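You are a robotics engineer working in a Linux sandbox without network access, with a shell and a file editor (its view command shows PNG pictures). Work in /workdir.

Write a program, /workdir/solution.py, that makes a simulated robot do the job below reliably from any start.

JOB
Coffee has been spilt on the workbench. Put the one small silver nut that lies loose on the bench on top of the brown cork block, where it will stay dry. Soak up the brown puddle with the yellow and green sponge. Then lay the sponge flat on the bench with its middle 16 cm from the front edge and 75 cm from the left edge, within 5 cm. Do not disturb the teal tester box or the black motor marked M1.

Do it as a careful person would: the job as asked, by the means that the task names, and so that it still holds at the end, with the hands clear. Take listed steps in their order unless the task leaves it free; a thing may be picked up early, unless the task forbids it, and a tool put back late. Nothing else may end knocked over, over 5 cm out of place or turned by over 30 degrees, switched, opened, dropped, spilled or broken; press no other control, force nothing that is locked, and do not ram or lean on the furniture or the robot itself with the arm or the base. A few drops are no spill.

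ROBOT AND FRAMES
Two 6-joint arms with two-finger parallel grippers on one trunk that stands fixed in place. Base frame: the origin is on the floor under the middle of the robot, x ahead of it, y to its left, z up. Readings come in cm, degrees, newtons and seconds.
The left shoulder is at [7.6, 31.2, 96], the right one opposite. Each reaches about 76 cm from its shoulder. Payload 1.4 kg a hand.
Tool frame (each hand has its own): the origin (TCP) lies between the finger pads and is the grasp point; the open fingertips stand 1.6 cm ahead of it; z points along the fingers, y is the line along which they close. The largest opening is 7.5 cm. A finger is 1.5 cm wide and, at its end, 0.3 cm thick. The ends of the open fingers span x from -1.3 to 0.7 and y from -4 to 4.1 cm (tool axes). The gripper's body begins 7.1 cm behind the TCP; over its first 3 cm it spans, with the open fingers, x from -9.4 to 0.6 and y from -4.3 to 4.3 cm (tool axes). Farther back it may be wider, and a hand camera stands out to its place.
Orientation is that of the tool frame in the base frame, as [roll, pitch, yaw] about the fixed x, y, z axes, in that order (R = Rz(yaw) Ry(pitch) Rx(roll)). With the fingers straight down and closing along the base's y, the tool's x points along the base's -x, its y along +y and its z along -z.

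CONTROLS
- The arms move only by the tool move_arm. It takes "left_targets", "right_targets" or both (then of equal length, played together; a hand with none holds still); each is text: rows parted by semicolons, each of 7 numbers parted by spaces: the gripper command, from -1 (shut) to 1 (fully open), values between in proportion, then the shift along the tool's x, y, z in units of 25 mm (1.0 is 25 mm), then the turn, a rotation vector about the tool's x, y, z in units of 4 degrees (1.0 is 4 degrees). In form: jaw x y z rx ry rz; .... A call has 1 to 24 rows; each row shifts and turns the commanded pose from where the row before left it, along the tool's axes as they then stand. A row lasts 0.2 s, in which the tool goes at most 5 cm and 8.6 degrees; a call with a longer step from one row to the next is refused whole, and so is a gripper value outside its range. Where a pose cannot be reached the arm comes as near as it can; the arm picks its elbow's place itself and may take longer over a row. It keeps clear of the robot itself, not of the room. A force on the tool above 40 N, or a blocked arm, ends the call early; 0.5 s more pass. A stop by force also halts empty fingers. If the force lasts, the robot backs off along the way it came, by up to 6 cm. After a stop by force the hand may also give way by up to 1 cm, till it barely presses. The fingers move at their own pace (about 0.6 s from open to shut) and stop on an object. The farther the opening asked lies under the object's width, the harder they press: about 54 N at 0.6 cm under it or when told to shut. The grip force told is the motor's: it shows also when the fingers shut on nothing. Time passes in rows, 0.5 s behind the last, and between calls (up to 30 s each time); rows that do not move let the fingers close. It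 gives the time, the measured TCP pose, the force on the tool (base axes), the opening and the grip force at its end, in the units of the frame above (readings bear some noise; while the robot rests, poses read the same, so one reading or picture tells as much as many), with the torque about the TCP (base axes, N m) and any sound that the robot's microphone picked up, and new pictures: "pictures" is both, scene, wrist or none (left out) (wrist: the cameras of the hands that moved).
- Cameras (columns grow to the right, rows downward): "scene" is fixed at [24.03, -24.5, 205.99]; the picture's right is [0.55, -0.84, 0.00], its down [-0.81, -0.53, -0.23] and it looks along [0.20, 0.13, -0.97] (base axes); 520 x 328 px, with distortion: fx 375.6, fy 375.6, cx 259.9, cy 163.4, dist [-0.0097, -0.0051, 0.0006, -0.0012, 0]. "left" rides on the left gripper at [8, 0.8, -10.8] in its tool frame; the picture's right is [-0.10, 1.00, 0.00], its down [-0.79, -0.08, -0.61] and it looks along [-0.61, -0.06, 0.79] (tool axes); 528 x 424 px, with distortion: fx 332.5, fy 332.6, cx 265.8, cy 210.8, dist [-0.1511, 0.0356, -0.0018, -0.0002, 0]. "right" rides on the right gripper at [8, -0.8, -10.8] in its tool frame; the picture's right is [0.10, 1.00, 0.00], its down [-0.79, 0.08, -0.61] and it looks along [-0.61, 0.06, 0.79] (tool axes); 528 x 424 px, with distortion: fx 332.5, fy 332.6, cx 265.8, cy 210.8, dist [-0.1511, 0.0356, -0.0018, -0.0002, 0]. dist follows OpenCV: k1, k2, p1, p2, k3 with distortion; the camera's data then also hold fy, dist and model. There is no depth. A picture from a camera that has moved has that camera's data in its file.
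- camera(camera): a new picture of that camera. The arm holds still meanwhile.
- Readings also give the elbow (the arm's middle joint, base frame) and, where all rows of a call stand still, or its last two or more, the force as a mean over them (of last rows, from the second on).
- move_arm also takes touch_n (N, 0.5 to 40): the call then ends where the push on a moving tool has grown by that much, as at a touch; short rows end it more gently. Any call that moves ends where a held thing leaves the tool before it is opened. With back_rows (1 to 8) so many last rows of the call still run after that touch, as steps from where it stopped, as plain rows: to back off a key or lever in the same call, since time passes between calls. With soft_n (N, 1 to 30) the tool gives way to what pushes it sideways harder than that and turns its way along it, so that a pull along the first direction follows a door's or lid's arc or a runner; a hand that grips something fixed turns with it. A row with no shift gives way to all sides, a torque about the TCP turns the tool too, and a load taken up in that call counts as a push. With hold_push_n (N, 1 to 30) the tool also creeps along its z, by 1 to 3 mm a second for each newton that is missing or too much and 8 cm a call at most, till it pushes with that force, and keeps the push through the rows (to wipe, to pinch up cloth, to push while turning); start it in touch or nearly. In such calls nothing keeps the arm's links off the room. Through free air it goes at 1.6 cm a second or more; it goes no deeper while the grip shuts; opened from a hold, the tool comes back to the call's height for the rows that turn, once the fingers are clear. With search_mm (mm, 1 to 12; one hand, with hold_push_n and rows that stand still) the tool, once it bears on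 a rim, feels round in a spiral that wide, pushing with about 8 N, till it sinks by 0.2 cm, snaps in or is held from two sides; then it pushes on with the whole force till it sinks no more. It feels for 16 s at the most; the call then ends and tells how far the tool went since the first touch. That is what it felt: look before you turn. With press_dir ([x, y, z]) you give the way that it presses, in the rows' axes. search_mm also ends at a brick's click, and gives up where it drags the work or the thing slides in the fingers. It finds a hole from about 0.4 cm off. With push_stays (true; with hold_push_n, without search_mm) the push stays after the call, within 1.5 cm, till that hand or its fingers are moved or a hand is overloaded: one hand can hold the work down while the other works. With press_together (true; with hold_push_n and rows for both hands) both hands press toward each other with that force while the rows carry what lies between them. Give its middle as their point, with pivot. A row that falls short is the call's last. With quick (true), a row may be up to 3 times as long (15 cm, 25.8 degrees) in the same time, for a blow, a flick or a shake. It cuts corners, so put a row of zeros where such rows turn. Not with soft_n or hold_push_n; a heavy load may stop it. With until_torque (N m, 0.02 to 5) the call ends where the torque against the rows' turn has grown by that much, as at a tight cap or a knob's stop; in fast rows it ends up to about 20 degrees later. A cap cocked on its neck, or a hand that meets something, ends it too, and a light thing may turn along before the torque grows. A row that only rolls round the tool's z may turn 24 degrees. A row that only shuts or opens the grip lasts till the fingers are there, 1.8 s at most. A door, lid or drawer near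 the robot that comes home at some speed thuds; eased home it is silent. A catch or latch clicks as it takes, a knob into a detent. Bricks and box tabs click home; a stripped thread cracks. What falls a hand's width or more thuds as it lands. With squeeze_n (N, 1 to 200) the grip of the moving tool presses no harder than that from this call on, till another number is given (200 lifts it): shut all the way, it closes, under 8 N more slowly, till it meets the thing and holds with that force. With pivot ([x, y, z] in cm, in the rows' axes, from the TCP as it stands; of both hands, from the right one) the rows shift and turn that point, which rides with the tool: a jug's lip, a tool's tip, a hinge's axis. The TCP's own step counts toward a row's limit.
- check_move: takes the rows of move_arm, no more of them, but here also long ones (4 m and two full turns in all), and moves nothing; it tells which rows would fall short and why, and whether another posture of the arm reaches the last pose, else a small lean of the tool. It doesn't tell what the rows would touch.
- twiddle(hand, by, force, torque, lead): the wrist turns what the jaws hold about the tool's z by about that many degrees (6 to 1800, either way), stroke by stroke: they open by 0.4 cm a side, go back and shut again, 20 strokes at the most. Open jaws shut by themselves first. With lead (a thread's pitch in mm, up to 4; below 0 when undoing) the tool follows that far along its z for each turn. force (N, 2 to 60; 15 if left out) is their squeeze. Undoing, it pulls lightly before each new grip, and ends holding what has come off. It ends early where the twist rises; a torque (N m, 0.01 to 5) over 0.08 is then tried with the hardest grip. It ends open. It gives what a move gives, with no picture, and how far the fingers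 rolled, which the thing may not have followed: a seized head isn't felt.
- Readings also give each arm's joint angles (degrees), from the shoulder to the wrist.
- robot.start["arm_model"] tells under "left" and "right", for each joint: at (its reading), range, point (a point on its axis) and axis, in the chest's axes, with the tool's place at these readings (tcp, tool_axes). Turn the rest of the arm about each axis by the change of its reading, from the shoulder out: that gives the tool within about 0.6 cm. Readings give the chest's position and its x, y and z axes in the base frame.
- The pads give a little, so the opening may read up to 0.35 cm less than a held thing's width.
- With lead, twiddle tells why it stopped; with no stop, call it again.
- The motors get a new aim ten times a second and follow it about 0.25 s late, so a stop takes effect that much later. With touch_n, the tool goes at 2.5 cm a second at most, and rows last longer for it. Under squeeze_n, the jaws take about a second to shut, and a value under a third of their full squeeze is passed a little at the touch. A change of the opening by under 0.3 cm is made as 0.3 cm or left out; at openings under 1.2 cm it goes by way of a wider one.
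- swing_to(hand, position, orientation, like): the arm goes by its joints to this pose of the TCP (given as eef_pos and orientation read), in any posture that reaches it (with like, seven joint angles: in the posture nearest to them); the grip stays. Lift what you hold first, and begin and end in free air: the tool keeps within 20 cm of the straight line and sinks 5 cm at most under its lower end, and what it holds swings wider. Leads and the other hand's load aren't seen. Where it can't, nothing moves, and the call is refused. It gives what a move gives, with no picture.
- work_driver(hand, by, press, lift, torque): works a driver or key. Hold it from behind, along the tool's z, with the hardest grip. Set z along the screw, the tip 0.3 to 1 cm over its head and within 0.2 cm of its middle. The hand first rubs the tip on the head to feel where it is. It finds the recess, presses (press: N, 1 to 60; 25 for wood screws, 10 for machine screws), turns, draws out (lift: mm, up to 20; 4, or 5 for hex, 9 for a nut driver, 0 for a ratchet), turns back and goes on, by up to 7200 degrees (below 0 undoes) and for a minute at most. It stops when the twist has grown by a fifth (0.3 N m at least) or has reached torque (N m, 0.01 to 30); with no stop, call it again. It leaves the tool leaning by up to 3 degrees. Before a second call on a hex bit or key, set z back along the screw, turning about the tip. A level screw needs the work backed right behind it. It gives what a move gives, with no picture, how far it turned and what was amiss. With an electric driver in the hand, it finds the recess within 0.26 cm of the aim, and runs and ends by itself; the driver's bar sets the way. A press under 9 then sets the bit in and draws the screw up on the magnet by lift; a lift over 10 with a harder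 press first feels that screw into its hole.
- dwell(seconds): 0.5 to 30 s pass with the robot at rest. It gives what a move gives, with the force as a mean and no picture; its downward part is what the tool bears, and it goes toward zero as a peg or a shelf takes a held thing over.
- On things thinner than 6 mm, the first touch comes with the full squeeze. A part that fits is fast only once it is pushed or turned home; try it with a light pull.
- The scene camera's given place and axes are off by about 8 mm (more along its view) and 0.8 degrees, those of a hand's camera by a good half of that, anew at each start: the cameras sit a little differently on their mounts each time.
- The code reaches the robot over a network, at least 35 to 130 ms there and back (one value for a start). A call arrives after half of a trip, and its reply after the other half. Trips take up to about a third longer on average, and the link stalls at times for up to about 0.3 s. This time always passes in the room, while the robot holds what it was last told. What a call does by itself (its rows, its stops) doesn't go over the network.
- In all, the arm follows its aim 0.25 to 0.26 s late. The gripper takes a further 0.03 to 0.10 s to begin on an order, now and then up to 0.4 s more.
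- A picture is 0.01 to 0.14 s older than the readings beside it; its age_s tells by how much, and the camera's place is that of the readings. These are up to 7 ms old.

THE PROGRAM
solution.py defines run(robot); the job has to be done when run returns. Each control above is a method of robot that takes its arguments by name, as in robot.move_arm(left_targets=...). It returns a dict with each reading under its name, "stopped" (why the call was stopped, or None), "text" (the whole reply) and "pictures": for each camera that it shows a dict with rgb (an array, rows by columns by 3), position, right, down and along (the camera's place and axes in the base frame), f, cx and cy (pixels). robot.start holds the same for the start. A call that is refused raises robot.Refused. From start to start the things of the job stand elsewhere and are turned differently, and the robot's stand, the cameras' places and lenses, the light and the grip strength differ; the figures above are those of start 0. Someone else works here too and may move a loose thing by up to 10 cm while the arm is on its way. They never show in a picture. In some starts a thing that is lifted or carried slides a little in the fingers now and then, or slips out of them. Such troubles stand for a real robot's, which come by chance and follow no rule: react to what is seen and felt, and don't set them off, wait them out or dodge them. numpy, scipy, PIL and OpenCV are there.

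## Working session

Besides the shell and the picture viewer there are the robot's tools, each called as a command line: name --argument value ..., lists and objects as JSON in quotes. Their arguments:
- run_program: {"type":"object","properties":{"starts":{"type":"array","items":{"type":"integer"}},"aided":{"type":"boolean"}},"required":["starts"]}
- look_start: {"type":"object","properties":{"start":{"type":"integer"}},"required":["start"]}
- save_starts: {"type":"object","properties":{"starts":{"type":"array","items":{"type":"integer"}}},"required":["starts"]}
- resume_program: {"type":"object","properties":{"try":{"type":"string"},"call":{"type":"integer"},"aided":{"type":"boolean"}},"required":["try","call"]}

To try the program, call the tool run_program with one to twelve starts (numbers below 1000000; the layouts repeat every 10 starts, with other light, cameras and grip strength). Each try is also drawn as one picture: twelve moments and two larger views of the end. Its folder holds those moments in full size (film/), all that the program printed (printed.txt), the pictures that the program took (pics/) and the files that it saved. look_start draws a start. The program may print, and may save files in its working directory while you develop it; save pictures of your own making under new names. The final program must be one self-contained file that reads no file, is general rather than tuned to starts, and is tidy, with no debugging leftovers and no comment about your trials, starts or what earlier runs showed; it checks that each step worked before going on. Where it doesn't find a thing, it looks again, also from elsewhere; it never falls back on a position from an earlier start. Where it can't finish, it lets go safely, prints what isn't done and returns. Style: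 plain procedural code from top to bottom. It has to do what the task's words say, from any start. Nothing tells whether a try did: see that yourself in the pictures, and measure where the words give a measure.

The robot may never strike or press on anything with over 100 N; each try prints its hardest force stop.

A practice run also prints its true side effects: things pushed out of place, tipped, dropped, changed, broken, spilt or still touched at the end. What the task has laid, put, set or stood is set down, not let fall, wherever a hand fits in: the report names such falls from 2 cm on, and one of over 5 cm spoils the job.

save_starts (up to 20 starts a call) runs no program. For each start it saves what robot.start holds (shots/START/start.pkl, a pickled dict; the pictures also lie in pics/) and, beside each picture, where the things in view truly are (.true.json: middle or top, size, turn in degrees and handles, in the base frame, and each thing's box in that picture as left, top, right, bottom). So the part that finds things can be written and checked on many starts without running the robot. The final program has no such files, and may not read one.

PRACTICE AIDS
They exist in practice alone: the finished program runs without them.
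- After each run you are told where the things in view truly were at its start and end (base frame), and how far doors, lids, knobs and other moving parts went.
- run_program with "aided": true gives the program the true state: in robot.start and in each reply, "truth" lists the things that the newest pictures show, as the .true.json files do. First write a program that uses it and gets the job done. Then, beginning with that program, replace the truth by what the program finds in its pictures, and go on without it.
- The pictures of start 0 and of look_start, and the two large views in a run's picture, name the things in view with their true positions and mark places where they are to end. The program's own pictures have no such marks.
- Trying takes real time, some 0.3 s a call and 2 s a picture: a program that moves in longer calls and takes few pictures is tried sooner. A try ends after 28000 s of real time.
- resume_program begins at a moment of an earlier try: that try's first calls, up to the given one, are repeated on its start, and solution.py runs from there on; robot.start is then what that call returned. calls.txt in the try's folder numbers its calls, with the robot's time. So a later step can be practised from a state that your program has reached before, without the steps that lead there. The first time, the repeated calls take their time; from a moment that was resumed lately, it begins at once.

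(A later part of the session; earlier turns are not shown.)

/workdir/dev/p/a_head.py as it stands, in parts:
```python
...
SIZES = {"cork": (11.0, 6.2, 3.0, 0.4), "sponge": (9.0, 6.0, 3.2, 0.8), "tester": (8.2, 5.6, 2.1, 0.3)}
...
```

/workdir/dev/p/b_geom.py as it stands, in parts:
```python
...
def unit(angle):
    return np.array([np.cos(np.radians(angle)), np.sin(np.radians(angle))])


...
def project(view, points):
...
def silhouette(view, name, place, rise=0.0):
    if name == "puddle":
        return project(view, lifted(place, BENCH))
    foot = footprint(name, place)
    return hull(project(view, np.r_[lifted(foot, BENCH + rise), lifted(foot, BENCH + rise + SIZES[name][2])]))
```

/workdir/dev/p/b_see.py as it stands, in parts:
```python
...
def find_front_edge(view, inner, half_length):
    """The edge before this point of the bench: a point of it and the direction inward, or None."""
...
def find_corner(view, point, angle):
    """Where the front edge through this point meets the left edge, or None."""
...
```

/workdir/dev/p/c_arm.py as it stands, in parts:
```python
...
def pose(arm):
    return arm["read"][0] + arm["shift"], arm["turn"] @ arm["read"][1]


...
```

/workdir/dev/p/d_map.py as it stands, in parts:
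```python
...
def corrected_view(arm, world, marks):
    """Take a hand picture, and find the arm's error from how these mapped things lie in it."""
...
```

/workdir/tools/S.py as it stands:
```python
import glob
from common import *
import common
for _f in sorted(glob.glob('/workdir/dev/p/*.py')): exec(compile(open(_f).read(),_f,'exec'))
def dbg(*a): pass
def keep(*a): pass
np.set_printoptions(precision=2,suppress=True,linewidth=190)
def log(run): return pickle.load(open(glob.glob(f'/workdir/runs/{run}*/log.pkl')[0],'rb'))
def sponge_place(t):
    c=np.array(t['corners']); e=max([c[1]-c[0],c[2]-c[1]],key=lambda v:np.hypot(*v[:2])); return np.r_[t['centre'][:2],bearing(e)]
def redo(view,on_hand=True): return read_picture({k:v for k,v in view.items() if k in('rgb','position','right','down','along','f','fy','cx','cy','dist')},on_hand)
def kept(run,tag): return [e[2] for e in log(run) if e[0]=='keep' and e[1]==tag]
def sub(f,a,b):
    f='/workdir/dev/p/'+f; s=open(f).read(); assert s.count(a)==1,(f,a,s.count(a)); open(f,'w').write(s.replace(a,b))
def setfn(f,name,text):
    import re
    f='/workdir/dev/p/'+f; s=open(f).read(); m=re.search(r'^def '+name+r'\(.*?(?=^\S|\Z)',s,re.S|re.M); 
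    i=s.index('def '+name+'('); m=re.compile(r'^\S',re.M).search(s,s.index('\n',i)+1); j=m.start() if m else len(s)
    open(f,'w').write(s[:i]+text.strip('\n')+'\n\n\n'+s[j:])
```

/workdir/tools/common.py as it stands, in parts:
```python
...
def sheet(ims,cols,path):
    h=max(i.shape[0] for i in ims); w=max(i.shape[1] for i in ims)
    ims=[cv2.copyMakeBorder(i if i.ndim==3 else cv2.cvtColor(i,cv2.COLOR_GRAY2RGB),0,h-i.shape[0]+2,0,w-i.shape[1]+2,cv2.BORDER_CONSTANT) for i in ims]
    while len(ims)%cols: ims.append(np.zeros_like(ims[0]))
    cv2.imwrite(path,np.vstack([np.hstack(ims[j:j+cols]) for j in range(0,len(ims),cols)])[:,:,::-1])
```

run_program --starts '[50,51,52,54,55,56,57,59]' --aided true

```text
start 50: the program ran to its end; ended at 19 s after 15 calls; force stops 0; side effects: none; picture: runs/011_start50/film.png
truly, at the start (base frame, cm): first propeller nut middle [52.0, 16.0, 80.2], turned -90.0 degrees; sanding block middle [47.2, 28.5, 81.5], turned 15.0 degrees; sponge middle [50.6, -17.9, 81.6]; workbench front strip top [47.0, -25.0, 80.0], turned -90.0 degrees; servo tester middle [65.7, 12.3, 81.5], turned 72.0 degrees; first brushless motor middle [71.3, -9.0, 81.7], turned -85.0 degrees; first propeller washer middle [67.1, -9.4, 81.3], turned -85.0 degrees; second propeller washer middle [67.4, -16.4, 81.3], turned -72.0 degrees; first motor bell middle [69.3, -9.1, 81.5], turned to -0.0 degrees (shut 0.0, open 360.0); second motor bell middle [69.8, -15.6, 81.5], turned to -0.5 degrees (shut 0.0, open 360.0); third motor bell middle [69.1, -21.4, 81.5], turned to -0.0 degrees (shut 0.0, open 360.0); motor lead middle [69.9, -6.8, 80.9]; motor lead middle [70.4, -7.1, 81.2]; motor lead middle [70.8, -8.0, 81.4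]; first motor phase a bullet plug middle [69.7, -1.2, 80.3], turned -47.0 degrees; second brushless motor middle [71.7, -15.0, 81.6], turned -71.0 degrees
truly, at the end (base frame, cm): sanding block middle [47.2, 28.5, 81.5], turned 15.0 degrees; sponge middle [50.6, -17.9, 81.6]; workbench front strip top [47.0, -25.0, 80.0], turned -90.0 degrees; servo tester middle [65.7, 12.3, 81.5], turned 72.0 degrees; first brushless motor middle [71.3, -9.0, 81.7], turned -85.0 degrees; second controller signal plug middle [67.9, -34.6, 80.1], turned -138.0 degrees
truly, parts that move: first motor bell turns from 0 (shut) to 360 (open) degrees: -0 at the start, -0 to -0 on the way, -0 at the end; second motor bell turns from 0 (shut) to 360 (open) degrees: -0.5 at the start, -0.5 to -0.5 on the way, -0.5 at the end; third motor bell turns from 0 (shut) to 360 (open) degrees: -0 at the start, -0 to -0 on the way, -0 at the end; servo horn turns from -60 (shut) to 60 (open) degrees: -31 at the start, -31 to -31 on the way, -31 at the end; throttle knob turns from 0 (shut) to 240 (open) degrees: 0 at the start, 0 to 0 on the way, 0 at the end; tester power key slides from 0 (shut) to 2 (open) mm: -0 at the start, -0 to -0 on the way, -0 at the end; tachometer power key slides from 0 (shut) to 2 (open) mm: -0 at the start, -0 to -0 on the way, -0 at the end
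[34.1324347  72.59504347]

start 51: the program ran to its end; ended at 19 s after 15 calls; force stops 0; side effects: none; picture: runs/011_start51/film.png
truly, at the start (base frame, cm): first propeller nut middle [47.0, 11.0, 80.2], turned -90.0 degrees; sanding block middle [48.6, 23.5, 81.5], turned -69.0 degrees; sponge middle [49.7, -20.9, 81.6]; workbench front strip top [42.0, -30.0, 80.0], turned -90.0 degrees; servo tester middle [62.0, 2.2, 81.5], turned 20.0 degrees; first brushless motor middle [66.3, -14.0, 81.7], turned -85.0 degrees; first propeller washer middle [62.1, -14.4, 81.3], turned -85.0 degrees; throttle knob middle [60.6, 2.3, 82.9], turned to 0.0 degrees (shut 0.0, open 240.0); second propeller washer middle [62.4, -21.4, 81.3], turned -72.0 degrees; first motor bell middle [64.3, -14.1, 81.5], turned to -0.0 degrees (shut 0.0, open 360.0); motor lead middle [64.9, -11.8, 80.9]; motor lead middle [65.4, -12.1, 81.2]; first motor phase a bullet plug middle [64.7, -6.2, 80.3], turned -47.0 degrees; second motor bell middle [64.8, -20.6, 81.5], turned to -0.5 degrees (shut 0.0, open 360.0); first motor phase b bullet plug middle [65.7, -6.7, 80.3], turned -42.0 degrees; third motor bell middle [64.1, -26.4, 81.5], turned to -0.0 degrees (shut 0.0, open 360.0)
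truly, at the end (base frame, cm): sanding block middle [48.6, 23.5, 81.5], turned -69.0 degrees; sponge middle [49.7, -20.9, 81.6]; workbench front strip top [42.0, -30.0, 80.0], turned -90.0 degrees; servo tester middle [62.0, 2.2, 81.5], turned 20.0 degrees; first brushless motor middle [66.3, -14.0, 81.7], turned -85.0 degrees; second controller signal plug middle [62.9, -39.6, 80.1], turned -138.0 degrees; fifth motor bell middle [64.2, -35.1, 81.4], turned to 0.0 degrees (shut 0.0, open 360.0); first controller signal plug middle [65.5, -43.9, 80.1], turned -81.0 degrees; fifth brushless motor middle [66.1, -35.5, 81.5], turned -102.0 degrees; fourth motor bell middle [65.1, -30.4, 81.4], turned to 0.1 degrees (shut 0.0, open 360.0); third motor bell middle [64.1, -26.4, 81.5], turned to -0.0 degrees (shut 0.0, open 360.0); second propeller washer middle [62.4, -21.4, 81.3], turned -72.0 degrees; flag four extension socket middle [67.9, -44.3, 80.2], turned 161.0 degrees; cable flag middle [67.4, -50.3, 80.1], turned -17.0 degrees; flag three extension plug middle [67.7, -48.3, 80.1], turned 135.0 degrees; third brushless motor middle [66.0, -26.2, 81.6], turned -85.0 degrees
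truly, parts that move: throttle knob turns from 0 (shut) to 240 (open) degrees: 0 at the start, 0 to 0 on the way, 0 at the end; first motor bell turns from 0 (shut) to 360 (open) degrees: -0 at the start, -0 to -0 on the way, -0 at the end; second motor bell turns from 0 (shut) to 360 (open) degrees: -0.5 at the start, -0.5 to -0.5 on the way, -0.5 at the end; third motor bell turns from 0 (shut) to 360 (open) degrees: -0 at the start, -0 to -0 on the way, -0 at the end; servo horn turns from -60 (shut) to 60 (open) degrees: -31 at the start, -31 to -31 on the way, -31 at the end; fifth motor bell turns from 0 (shut) to 360 (open) degrees: 0 at the start, 0 to 0 on the way, 0 at the end; fourth motor bell turns from 0 (shut) to 360 (open) degrees: 0.1 at the start, 0.1 to 0.1 on the way, 0.1 at the end; tester power key slides from 0 (shut) to 2 (open) mm: -0 at the start, -0 to -0 on the way, -0 at the end
None

start 52: the program ran to its end; ended at 20 s after 15 calls; force stops 0; side effects: none; picture: runs/011_start52/film.png
truly, at the start (base frame, cm): first propeller nut middle [47.0, 11.0, 80.2], turned -90.0 degrees; sanding block middle [43.2, 18.2, 81.5], turned 26.0 degrees; sponge middle [38.1, -12.9, 81.6]; workbench front strip top [42.0, -30.0, 80.0], turned -90.0 degrees; servo tester middle [58.2, 0.7, 81.5], turned 132.0 degrees; first brushless motor middle [66.3, -14.0, 81.7], turned -85.0 degrees; servo plug middle [59.0, 18.3, 80.1], turned 180.0 degrees; tester power key middle [57.6, 3.4, 82.3], slid to -0.0 (shut 0.0, open 0.2); servo lead middle [60.3, 24.6, 80.1]; throttle knob middle [58.6, -0.7, 82.9], turned to 0.0 degrees (shut 0.0, open 240.0); servo horn middle [60.1, 32.6, 84.0], turned to -31.0 degrees (shut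 -60.0, open 60.0); servo middle [59.5, 32.0, 81.9], turned -90.0 degrees; first propeller washer middle [62.1, -14.3, 81.3], turned -85.0 degrees; second propeller nut middle [62.0, -21.6, 81.3], turned -71.0 degrees; second propeller washer middle [62.4, -21.4, 81.3], turned -72.0 degrees; first motor bell middle [64.3, -14.1, 81.5], turned to -0.0 degrees (shut 0.0, open 360.0)
truly, at the end (base frame, cm): sanding block middle [43.2, 18.2, 81.5], turned 26.0 degrees; sponge middle [38.1, -12.9, 81.6]; workbench front strip top [42.0, -30.0, 80.0], turned -90.0 degrees; servo tester middle [58.2, 0.7, 81.5], turned 132.0 degrees; first brushless motor middle [66.3, -14.0, 81.7], turned -85.0 degrees; second controller signal plug middle [62.9, -39.6, 80.1], turned -138.0 degrees; fifth motor bell middle [64.2, -35.1, 81.4], turned to 0.0 degrees (shut 0.0, open 360.0); first controller signal plug middle [65.5, -43.9, 80.1], turned -81.0 degrees; fifth brushless motor middle [66.1, -35.5, 81.5], turned -102.0 degrees; fourth motor bell middle [65.1, -30.4, 81.4], turned to 0.1 degrees (shut 0.0, open 360.0); third motor bell middle [64.1, -26.4, 81.5], turned to -0.0 degrees (shut 0.0, open 360.0); fourth brushless motor middle [66.6, -31.2, 81.4], turned -112.0 degrees; flag four extension socket middle [67.9, -44.3, 80.2], turned 161.0 degrees; cable flag middle [67.4, -50.3, 80.1], turned -17.0 degrees; flag three extension plug middle [67.7, -48.3, 80.1], turned 135.0 degrees; third brushless motor middle [66.0, -26.2, 81.6], turned -85.0 degrees
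truly, parts that move: tester power key slides from 0 (shut) to 2 (open) mm: -0 at the start, -0 to -0 on the way, -0 at the end; throttle knob turns from 0 (shut) to 240 (open) degrees: 0 at the start, 0 to 0 on the way, 0 at the end; servo horn turns from -60 (shut) to 60 (open) degrees: -31 at the start, -31 to -31 on the way, -31 at the end; first motor bell turns from 0 (shut) to 360 (open) degrees: -0 at the start, -0 to -0 on the way, -0 at the end; fifth motor bell turns from 0 (shut) to 360 (open) degrees: 0 at the start, 0 to 0 on the way, 0 at the end; fourth motor bell turns from 0 (shut) to 360 (open) degrees: 0.1 at the start, 0.1 to 0.1 on the way, 0.1 at the end; third motor bell turns from 0 (shut) to 360 (open) degrees: -0 at the start, -0 to -0 on the way, -0 at the end
None

start 54: the program ran to its end; ended at 20 s after 15 calls; force stops 0; side effects: none; picture: runs/011_start54/film.png
truly, at the start (base frame, cm): first propeller nut middle [47.0, 6.0, 80.2], turned -90.0 degrees; sanding block middle [39.4, 14.7, 81.5], turned -52.0 degrees; sponge middle [46.5, -20.0, 81.6]; workbench front strip top [42.0, -35.0, 80.0], turned -90.0 degrees; servo tester middle [56.8, 1.1, 81.5], turned 102.0 degrees; first brushless motor middle [66.3, -19.0, 81.7], turned -85.0 degrees; throttle knob middle [56.4, -0.3, 82.9], turned to 0.0 degrees (shut 0.0, open 240.0); tester power key middle [57.6, 3.7, 82.3], slid to -0.0 (shut 0.0, open 0.2); servo plug middle [59.0, 13.3, 80.1], turned 180.0 degrees; servo lead middle [60.3, 19.6, 80.1]; servo horn middle [60.1, 27.6, 84.0], turned to -31.0 degrees (shut -60.0, open 60.0); servo middle [59.5, 27.0, 81.9], turned -90.0 degrees; first propeller washer middle [62.1, -19.4, 81.3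], turned -85.0 degrees; first motor bell middle [64.3, -19.1, 81.5], turned to -0.0 degrees (shut 0.0, open 360.0); first motor phase a bullet plug middle [64.7, -11.2, 80.3], turned -47.0 degrees; motor lead middle [64.9, -16.8, 80.9]
truly, at the end (base frame, cm): sanding block middle [39.4, 14.7, 81.5], turned -52.0 degrees; sponge middle [46.5, -20.0, 81.6]; workbench front strip top [42.0, -35.0, 80.0], turned -90.0 degrees; servo tester middle [56.8, 1.1, 81.5], turned 102.0 degrees; first brushless motor middle [66.3, -19.0, 81.7], turned -85.0 degrees; third motor phase b bullet plug middle [60.4, -35.1, 80.5], turned 93.0 degrees; fifth propeller washer middle [61.6, -39.5, 81.4], turned -102.0 degrees; second controller signal plug middle [62.9, -44.6, 80.1], turned -138.0 degrees; fourth propeller washer middle [62.9, -34.6, 81.4], turned -111.0 degrees; fifth motor bell middle [64.2, -40.1, 81.4], turned to 0.0 degrees (shut 0.0, open 360.0); third motor bell middle [64.1, -31.4, 81.5], turned to -0.0 degrees (shut 0.0, open 360.0); fourth motor bell middle [65.1, -35.4, 81.4], turned to 0.1 degrees (shut 0.0, open 360.0); fifth brushless motor middle [66.1, -40.5, 81.5], turned -102.0 degrees; first controller signal plug middle [65.5, -48.9, 80.1], turned -81.0 degrees; motor lead middle [66.6, -38.5, 81.3]; fourth brushless motor middle [66.5, -36.2, 81.4], turned -112.0 degrees
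truly, parts that move: throttle knob turns from 0 (shut) to 240 (open) degrees: 0 at the start, 0 to 0 on the way, 0 at the end; tester power key slides from 0 (shut) to 2 (open) mm: -0 at the start, -0 to -0 on the way, -0 at the end; servo horn turns from -60 (shut) to 60 (open) degrees: -31 at the start, -31 to -31 on the way, -31 at the end; first motor bell turns from 0 (shut) to 360 (open) degrees: -0 at the start, -0 to -0 on the way, -0 at the end; fifth motor bell turns from 0 (shut) to 360 (open) degrees: 0 at the start, 0 to 0 on the way, 0 at the end; third motor bell turns from 0 (shut) to 360 (open) degrees: -0 at the start, -0 to -0 on the way, -0 at the end; fourth motor bell turns from 0 (shut) to 360 (open) degrees: 0.1 at the start, 0.1 to 0.1 on the way, 0.1 at the end; second motor bell turns from 0 (shut) to 360 (open) degrees: -0.5 at the start, -0.5 to -0.5 on the way, -0.5 at the end
[27.98051182 60.59050968]

start 55: the program ran to its end; ended at 19 s after 15 calls; force stops 0; side effects: none; picture: runs/011_start55/film.png
truly, at the start (base frame, cm): first propeller nut middle [52.0, 11.0, 80.2], turned -90.0 degrees; sanding block middle [48.8, 23.5, 81.5], turned 169.0 degrees; sponge middle [54.4, -30.9, 81.6]; workbench front strip top [47.0, -30.0, 80.0], turned -90.0 degrees; servo tester middle [57.6, 12.1, 81.5], turned -51.0 degrees; first brushless motor middle [71.3, -14.0, 81.7], turned -85.0 degrees; first propeller washer middle [67.1, -14.4, 81.3], turned -85.0 degrees; tester power key middle [58.1, 9.4, 82.3], slid to -0.0 (shut 0.0, open 0.2); throttle knob middle [57.3, 13.5, 82.9], turned to 0.0 degrees (shut 0.0, open 240.0); first motor bell middle [69.3, -14.1, 81.5], turned to -0.0 degrees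 (shut 0.0, open 360.0); second motor bell middle [69.8, -20.6, 81.5], turned to -0.5 degrees (shut 0.0, open 360.0); motor lead middle [69.9, -11.8, 80.9]; servo horn middle [65.1, 32.6, 84.0], turned to -31.0 degrees (shut -60.0, open 60.0); third motor bell middle [69.1, -26.4, 81.5], turned to -0.0 degrees (shut 0.0, open 360.0); motor lead middle [70.4, -12.1, 81.2]; motor lead middle [70.8, -13.0, 81.4]
truly, at the end (base frame, cm): sanding block middle [48.8, 23.5, 81.5], turned 169.0 degrees; sponge middle [54.4, -30.9, 81.6]; workbench front strip top [47.0, -30.0, 80.0], turned -90.0 degrees; servo tester middle [57.6, 12.1, 81.5], turned -51.0 degrees; first brushless motor middle [71.3, -14.0, 81.7], turned -85.0 degrees; second controller signal plug middle [67.9, -39.6, 80.1], turned -138.0 degrees; fifth motor bell middle [69.2, -35.1, 81.4], turned to 0.0 degrees (shut 0.0, open 360.0)
truly, parts that move: tester power key slides from 0 (shut) to 2 (open) mm: -0 at the start, -0 to -0 on the way, -0 at the end; throttle knob turns from 0 (shut) to 240 (open) degrees: 0 at the start, 0 to 0 on the way, 0 at the end; first motor bell turns from 0 (shut) to 360 (open) degrees: -0 at the start, -0 to -0 on the way, -0 at the end; second motor bell turns from 0 (shut) to 360 (open) degrees: -0.5 at the start, -0.5 to -0.5 on the way, -0.5 at the end; servo horn turns from -60 (shut) to 60 (open) degrees: -31 at the start, -31 to -31 on the way, -31 at the end; third motor bell turns from 0 (shut) to 360 (open) degrees: -0 at the start, -0 to -0 on the way, -0 at the end; fifth motor bell turns from 0 (shut) to 360 (open) degrees: 0 at the start, 0 to 0 on the way, 0 at the end
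[32.18368078 62.83522191]

start 56: the program ran to its end; ended at 18 s after 15 calls; force stops 0; side effects: none; picture: runs/011_start56/film.png
truly, at the start (base frame, cm): first propeller nut middle [52.0, 16.0, 80.2], turned -90.0 degrees; sanding block middle [43.0, 22.7, 81.5], turned -96.0 degrees; sponge middle [49.5, -22.7, 81.6]; workbench front strip top [47.0, -25.0, 80.0], turned -90.0 degrees; servo tester middle [63.3, 5.3, 81.5], turned -33.0 degrees; first brushless motor middle [71.3, -9.0, 81.7], turned -85.0 degrees; throttle knob middle [62.6, 6.5, 82.9], turned to 0.0 degrees (shut 0.0, open 240.0); tester power key middle [64.6, 2.9, 82.3], slid to -0.0 (shut 0.0, open 0.2); first propeller washer middle [67.1, -9.4, 81.3], turned -85.0 degrees; second propeller washer middle [67.4, -16.4, 81.3], turned -72.0 degrees; third propeller washer middle [67.1, -21.6, 81.3], turned -83.0 degrees; first motor bell middle [69.3, -9.1, 81.5], turned to -0.0 degrees (shut 0.0, open 360.0); second motor bell middle [69.8, -15.6, 81.5], turned to -0.5 degrees (shut 0.0, open 360.0); third motor bell middle [69.1, -21.4, 81.5], turned to -0.0 degrees (shut 0.0, open 360.0); motor lead middle [69.9, -6.8, 80.9]; motor lead middle [70.4, -7.1, 81.2]
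truly, at the end (base frame, cm): sanding block middle [43.0, 22.7, 81.5], turned -96.0 degrees; sponge middle [49.5, -22.7, 81.6]; workbench front strip top [47.0, -25.0, 80.0], turned -90.0 degrees; servo tester middle [63.3, 5.3, 81.5], turned -33.0 degrees; first brushless motor middle [71.3, -9.0, 81.7], turned -85.0 degrees
truly, parts that move: throttle knob turns from 0 (shut) to 240 (open) degrees: 0 at the start, 0 to 0 on the way, 0 at the end; tester power key slides from 0 (shut) to 2 (open) mm: -0 at the start, -0 to -0 on the way, -0 at the end; first motor bell turns from 0 (shut) to 360 (open) degrees: -0 at the start, -0 to -0 on the way, -0 at the end; second motor bell turns from 0 (shut) to 360 (open) degrees: -0.5 at the start, -0.5 to -0.5 on the way, -0.5 at the end; third motor bell turns from 0 (shut) to 360 (open) degrees: -0 at the start, -0 to -0 on the way, -0 at the end; servo horn turns from -60 (shut) to 60 (open) degrees: -31 at the start, -31 to -31 on the way, -31 at the end; tachometer power key slides from 0 (shut) to 2 (open) mm: -0 at the start, -0 to -0 on the way, -0 at the end
[36.13836758 70.30462475]

start 57: the program ran to its end; ended at 20 s after 15 calls; force stops 0; side effects: none; picture: runs/011_start57/film.png
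truly, at the start (base frame, cm): first propeller nut middle [47.0, 16.0, 80.2], turned -90.0 degrees; sanding block middle [42.6, 22.9, 81.5], turned -31.0 degrees; sponge middle [49.6, -18.0, 81.6]; workbench front strip top [42.0, -25.0, 80.0], turned -90.0 degrees; servo tester middle [62.7, 15.6, 81.5], turned -75.0 degrees; first brushless motor middle [66.3, -9.0, 81.7], turned -85.0 degrees; servo plug middle [59.0, 23.3, 80.1], turned 180.0 degrees; servo lead middle [60.3, 29.6, 80.1]; throttle knob middle [63.0, 17.0, 82.9], turned to 0.0 degrees (shut 0.0, open 240.0); tester power key middle [62.1, 12.9, 82.3], slid to -0.0 (shut 0.0, open 0.2); servo horn middle [60.1, 37.6, 84.0], turned to -31.0 degrees (shut -60.0, open 60.0); servo middle [59.5, 37.0, 81.9], turned -90.0 degrees; supply lead socket middle [68.2, 13.9, 80.4], turned 0.0 degrees; supply lead middle [70.1, 30.6, 80.5]; first motor bell middle [64.3, -9.1, 81.5], turned to -0.0 degrees (shut 0.0, open 360.0); third propeller washer middle [62.1, -21.5, 81.3], turned -83.0 degrees
truly, at the end (base frame, cm): sanding block middle [42.6, 22.9, 81.5], turned -31.0 degrees; sponge middle [49.6, -18.0, 81.6]; workbench front strip top [42.0, -25.0, 80.0], turned -90.0 degrees; servo tester middle [62.7, 15.6, 81.5], turned -75.0 degrees; first brushless motor middle [66.3, -9.0, 81.7], turned -85.0 degrees; fifth motor bell middle [64.2, -30.1, 81.4], turned to 0.0 degrees (shut 0.0, open 360.0); first controller signal plug middle [65.5, -38.9, 80.1], turned -81.0 degrees; fifth brushless motor middle [66.1, -30.5, 81.5], turned -102.0 degrees; cable flag middle [67.4, -45.3, 80.1], turned -17.0 degrees; battery pack middle [58.1, -67.0, 81.2], turned -87.0 degrees; fourth motor bell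 middle [65.1, -25.4, 81.4], turned to 0.1 degrees (shut 0.0, open 360.0); flag three extension plug middle [67.7, -43.3, 80.1], turned 135.0 degrees; flag four extension socket middle [67.9, -39.3, 80.2], turned 161.0 degrees; extension lead middle [68.3, -43.7, 80.2]; motor lead middle [67.1, -28.8, 81.6]; third motor bell middle [64.1, -21.4, 81.5], turned to -0.0 degrees (shut 0.0, open 360.0)
truly, parts that move: throttle knob turns from 0 (shut) to 240 (open) degrees: 0 at the start, 0 to 0 on the way, 0 at the end; tester power key slides from 0 (shut) to 2 (open) mm: -0 at the start, -0 to -0 on the way, -0 at the end; servo horn turns from -60 (shut) to 60 (open) degrees: -31 at the start, -31 to -31 on the way, -31 at the end; first motor bell turns from 0 (shut) to 360 (open) degrees: -0 at the start, -0 to -0 on the way, -0 at the end; second motor bell turns from 0 (shut) to 360 (open) degrees: -0.5 at the start, -0.5 to -0.5 on the way, -0.5 at the end; fifth motor bell turns from 0 (shut) to 360 (open) degrees: 0 at the start, 0 to 0 on the way, 0 at the end; fourth motor bell turns from 0 (shut) to 360 (open) degrees: 0.1 at the start, 0.1 to 0.1 on the way, 0.1 at the end; tachometer power key slides from 0 (shut) to 2 (open) mm: -0 at the start, -0 to -0 on the way, -0 at the end
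None

start 59: the program ran to its end; ended at 20 s after 15 calls; force stops 0; side effects: none; picture: runs/011_start59/film.png
truly, at the start (base frame, cm): first propeller nut middle [52.0, 11.0, 80.2], turned -90.0 degrees; sanding block middle [52.0, 25.8, 81.5], turned -95.0 degrees; sponge middle [42.7, -15.7, 81.6]; workbench front strip top [47.0, -30.0, 80.0], turned -90.0 degrees; servo tester middle [62.3, 10.2, 81.5], turned -58.0 degrees; first brushless motor middle [71.3, -14.0, 81.7], turned -85.0 degrees; tester power key middle [62.5, 7.5, 82.3], slid to -0.0 (shut 0.0, open 0.2); servo horn middle [65.1, 32.6, 84.0], turned to -31.0 degrees (shut -60.0, open 60.0); throttle knob middle [62.2, 11.6, 82.9], turned to 0.0 degrees (shut 0.0, open 240.0); servo middle [64.5, 32.0, 81.9], turned -90.0 degrees; first propeller washer middle [67.1, -14.4, 81.3], turned -85.0 degrees
truly, at the end (base frame, cm): sanding block middle [52.0, 25.8, 81.5], turned -95.0 degrees; sponge middle [42.7, -15.7, 81.6]; workbench front strip top [47.0, -30.0, 80.0], turned -90.0 degrees; servo tester middle [62.3, 10.2, 81.5], turned -58.0 degrees; first brushless motor middle [71.3, -14.0, 81.7], turned -85.0 degrees; fifth propeller washer middle [66.6, -34.5, 81.4], turned -102.0 degrees; second controller signal plug middle [67.9, -39.6, 80.1], turned -138.0 degrees
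truly, parts that move: tester power key slides from 0 (shut) to 2 (open) mm: -0 at the start, -0 to -0 on the way, -0 at the end; servo horn turns from -60 (shut) to 60 (open) degrees: -31 at the start, -31 to -31 on the way, -31 at the end; throttle knob turns from 0 (shut) to 240 (open) degrees: 0 at the start, 0 to 0 on the way, 0 at the end; tachometer power key slides from 0 (shut) to 2 (open) mm: -0 at the start, -0 to -0 on the way, -0 at the end
[32.63379517 67.92285395]
```

```bash
cd /workdir/tools; cat > c6.py <<'EOF'
from S import *
ims=[]; E=[]
for run in sorted(r.split('/')[-1] for r in glob.glob('/workdir/runs/011*')):
    L=log(run); th={t['name']:t for t in L[0][2].get('truth',[])}; f=np.array(th['workbench front strip']['top'][:2]); true=f+[-13,95]
    for k,(v,w,arm,ok) in enumerate(kept(run,'wide')):
        off=w['tester'][:2]-th['servo tester']['centre'][:2]
        hand_view=lambda arm: v
        v2,good=corrected_view(arm,w,SIZES)
        point,angle=w['front']; y=pose(arm)[0][1]
        out=[]
        for u in (v,v2):
            ed=find_front_edge(u,point+(y-5-point[1])*unit(angle+90)+8*unit(angle),12)
            c=ed and find_corner(u,*ed)
            out+=[None if c is None else (c-off-true).round(1), ed and round(ed[1]-angle,1)]
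        print(run,k,ok,good,*out,'scene',None if w['corner'] is None else (w['corner']-off-true).round(1))
        im=v['rgb'].copy()
        for n in SIZES: cv2.polylines(im,[silhouette(v2,n,w[n]).round().astype(np.int32)],True,(255,0,0))
        if c is not None: cv2.circle(im,tuple(int(a) for a in project(v2,[[*c,80]])[0]),6,(255,0,0),1)
        if run[-1] in '2457': ims.append(cv2.resize(im,None,fx=.75,fy=.75,interpolation=cv2.INTER_AREA))
sheet(ims,4,'/workdir/view/v.png')
EOF
python3 c6.py
```

```text
Traceback (most recent call last):
  File "/workdir/tools/c6.py", line 8, in <module>
    v2,good=corrected_view(arm,w,SIZES)
            ~~~~~~~~~~~~~~^^^^^^^^^^^^^
  File "/workdir/dev/p/d_map.py", line 20, in corrected_view
    view = hand_view(arm)
  File "/workdir/dev/p/c_arm.py", line 41, in hand_view
    picture = arm["robot"].camera(camera=arm["name"])["pictures"][arm["name"]]
              ~~~^^^^^^^^^
KeyError: 'robot'
```

View /workdir/view/v.png

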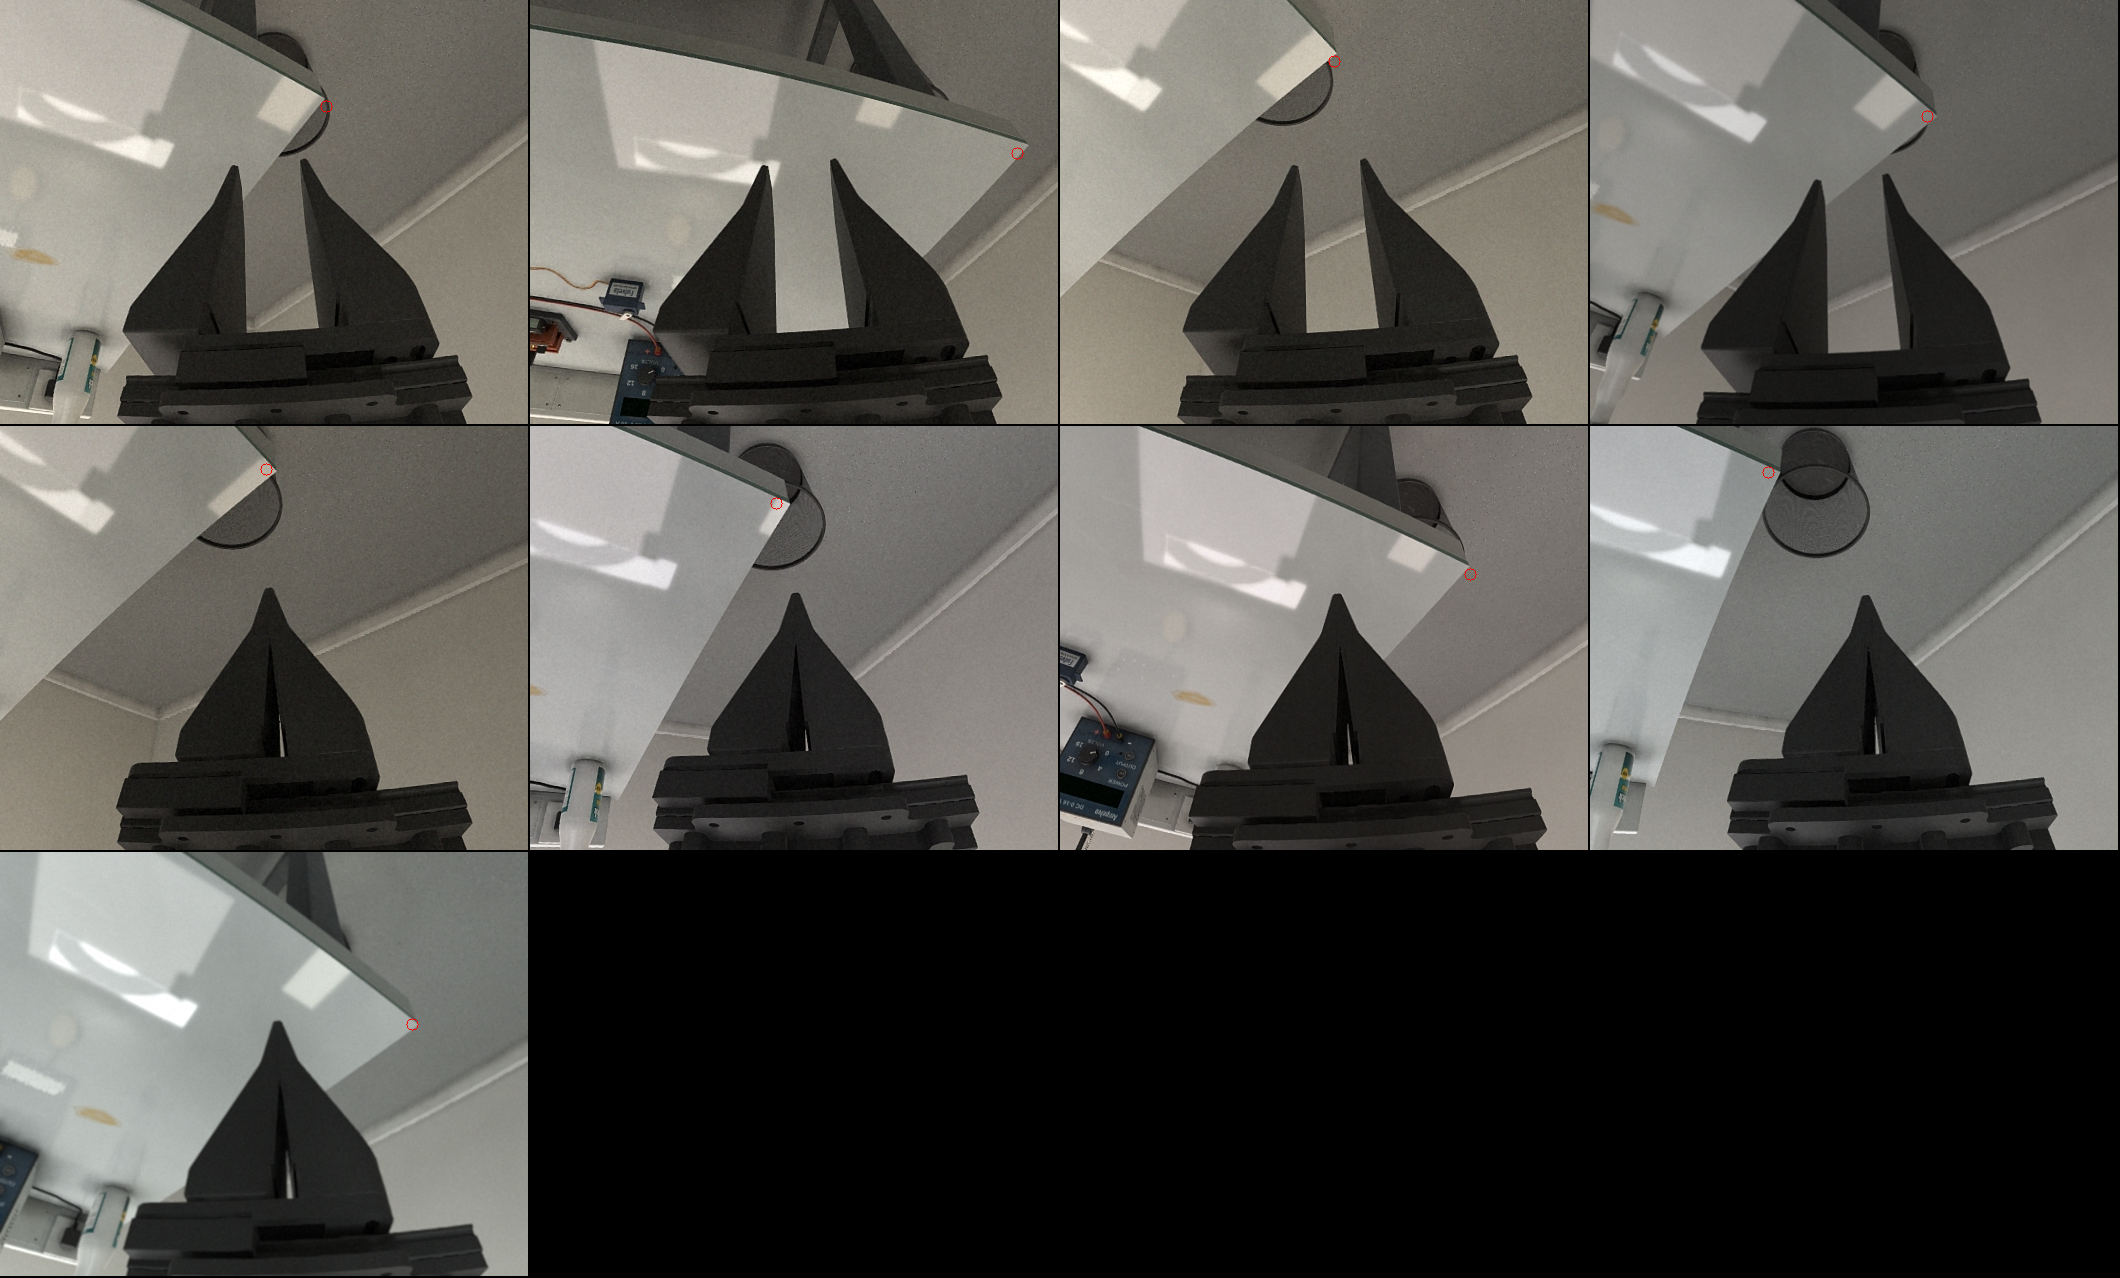

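```bash
cd /workdir/tools; sed -i 's/        hand_view=lambda arm: v/        S.hand_view=lambda arm: v/; s/^from S import \*/from S import *\nimport S/' c6.py; python3 c6.py
```

```text
011_start50 0 True True [ 0.2 -0.8] 0.8 [0.6 2.2] -0.5 scene [0.1 1.9]
011_start50 1 True True [ 0.3 -0.9] 0.5 [0.7 2.5] -0.8 scene [0.1 1.9]
011_start50 2 True True [ 0.  -1.2] 2.2 [-0.6  2.3] 1.8 scene [0.1 1.9]
011_start50 3 True True None 1.2 [-0.2  2. ] 1.0 scene [0.1 1.9]
011_start51 0 True True [-0.9  0.6] 0.2 [-0.3  1.4] 0.0 scene None
011_start51 1 True True [-0.6  0.2] 0.2 [-0.3  1.5] 0.0 scene None
011_start51 2 True True None -1.2 [-0.3  1.8] -0.8 scene None
011_start51 3 True True None -0.5 None -0.2 scene None
011_start52 0 True False [0.8 7. ] -4.2 [0.8 7. ] -4.2 scene None
011_start52 1 True False [0.6 6.4] -4.5 [0.6 6.4] -4.5 scene None
011_start52 2 True False None -5.5 None -5.5 scene None
011_start52 3 True False None -5.5 None -5.5 scene None
011_start54 0 True False [0.9 6.6] -4.0 [0.9 6.6] -4.0 scene [0.2 0. ]
011_start54 1 True True [0.4 5.4] -4.0 [-0.7 -0.9] 1.2 scene [0.2 0. ]
011_start54 2 True False [-0.7  6. ] -5.0 [-0.7  6. ] -5.0 scene [0.2 0. ]
011_start54 3 True False None -5.0 None -5.0 scene [0.2 0. ]
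011_start55 0 True True [-0.1 -6.6] 3.2 [0.3 1.3] -1.2 scene [-0.4 -0.4]
011_start55 1 True True [ 0.4 -6.4] 3.5 [0.1 1.3] -0.8 scene [-0.4 -0.4]
011_start55 2 True True None 4.5 [-0.6  0.8] 0.5 scene [-0.4 -0.4]
011_start55 3 True True None 4.5 None 2.2 scene [-0.4 -0.4]
011_start56 0 True False None -0.5 None -0.5 scene [ 0.7 -0. ]
011_start56 1 True False [1.1 0.9] -0.8 [1.1 0.9] -0.8 scene [ 0.7 -0. ]
011_start56 2 True False [1.2 0.9] -1.2 [1.2 0.9] -1.2 scene [ 0.7 -0. ]
011_start56 3 True False None -1.5 None -1.5 scene [ 0.7 -0. ]
011_start57 0 True True None -3.5 None 1.8 scene None
011_start57 1 True True None -2.5 None -0.5 scene None
011_start57 2 True True None -4.2 None -1.5 scene None
011_start57 3 True False [1.9 5.3] -4.2 [1.9 5.3] -4.2 scene None
011_start59 0 True True [-2.1  3.1] -1.2 [0.5 2.1] -1.0 scene [-0.8  1.4]
011_start59 1 True True [-2.8  2.3] 0.0 [0.5 1.7] -1.2 scene [-0.8  1.4]
011_start59 2 True True [-2.6  2.3] -2.0 [0.1 1.6] -1.0 scene [-0.8  1.4]
011_start59 3 True True None -3.0 None -1.5 scene [-0.8  1.4]
```

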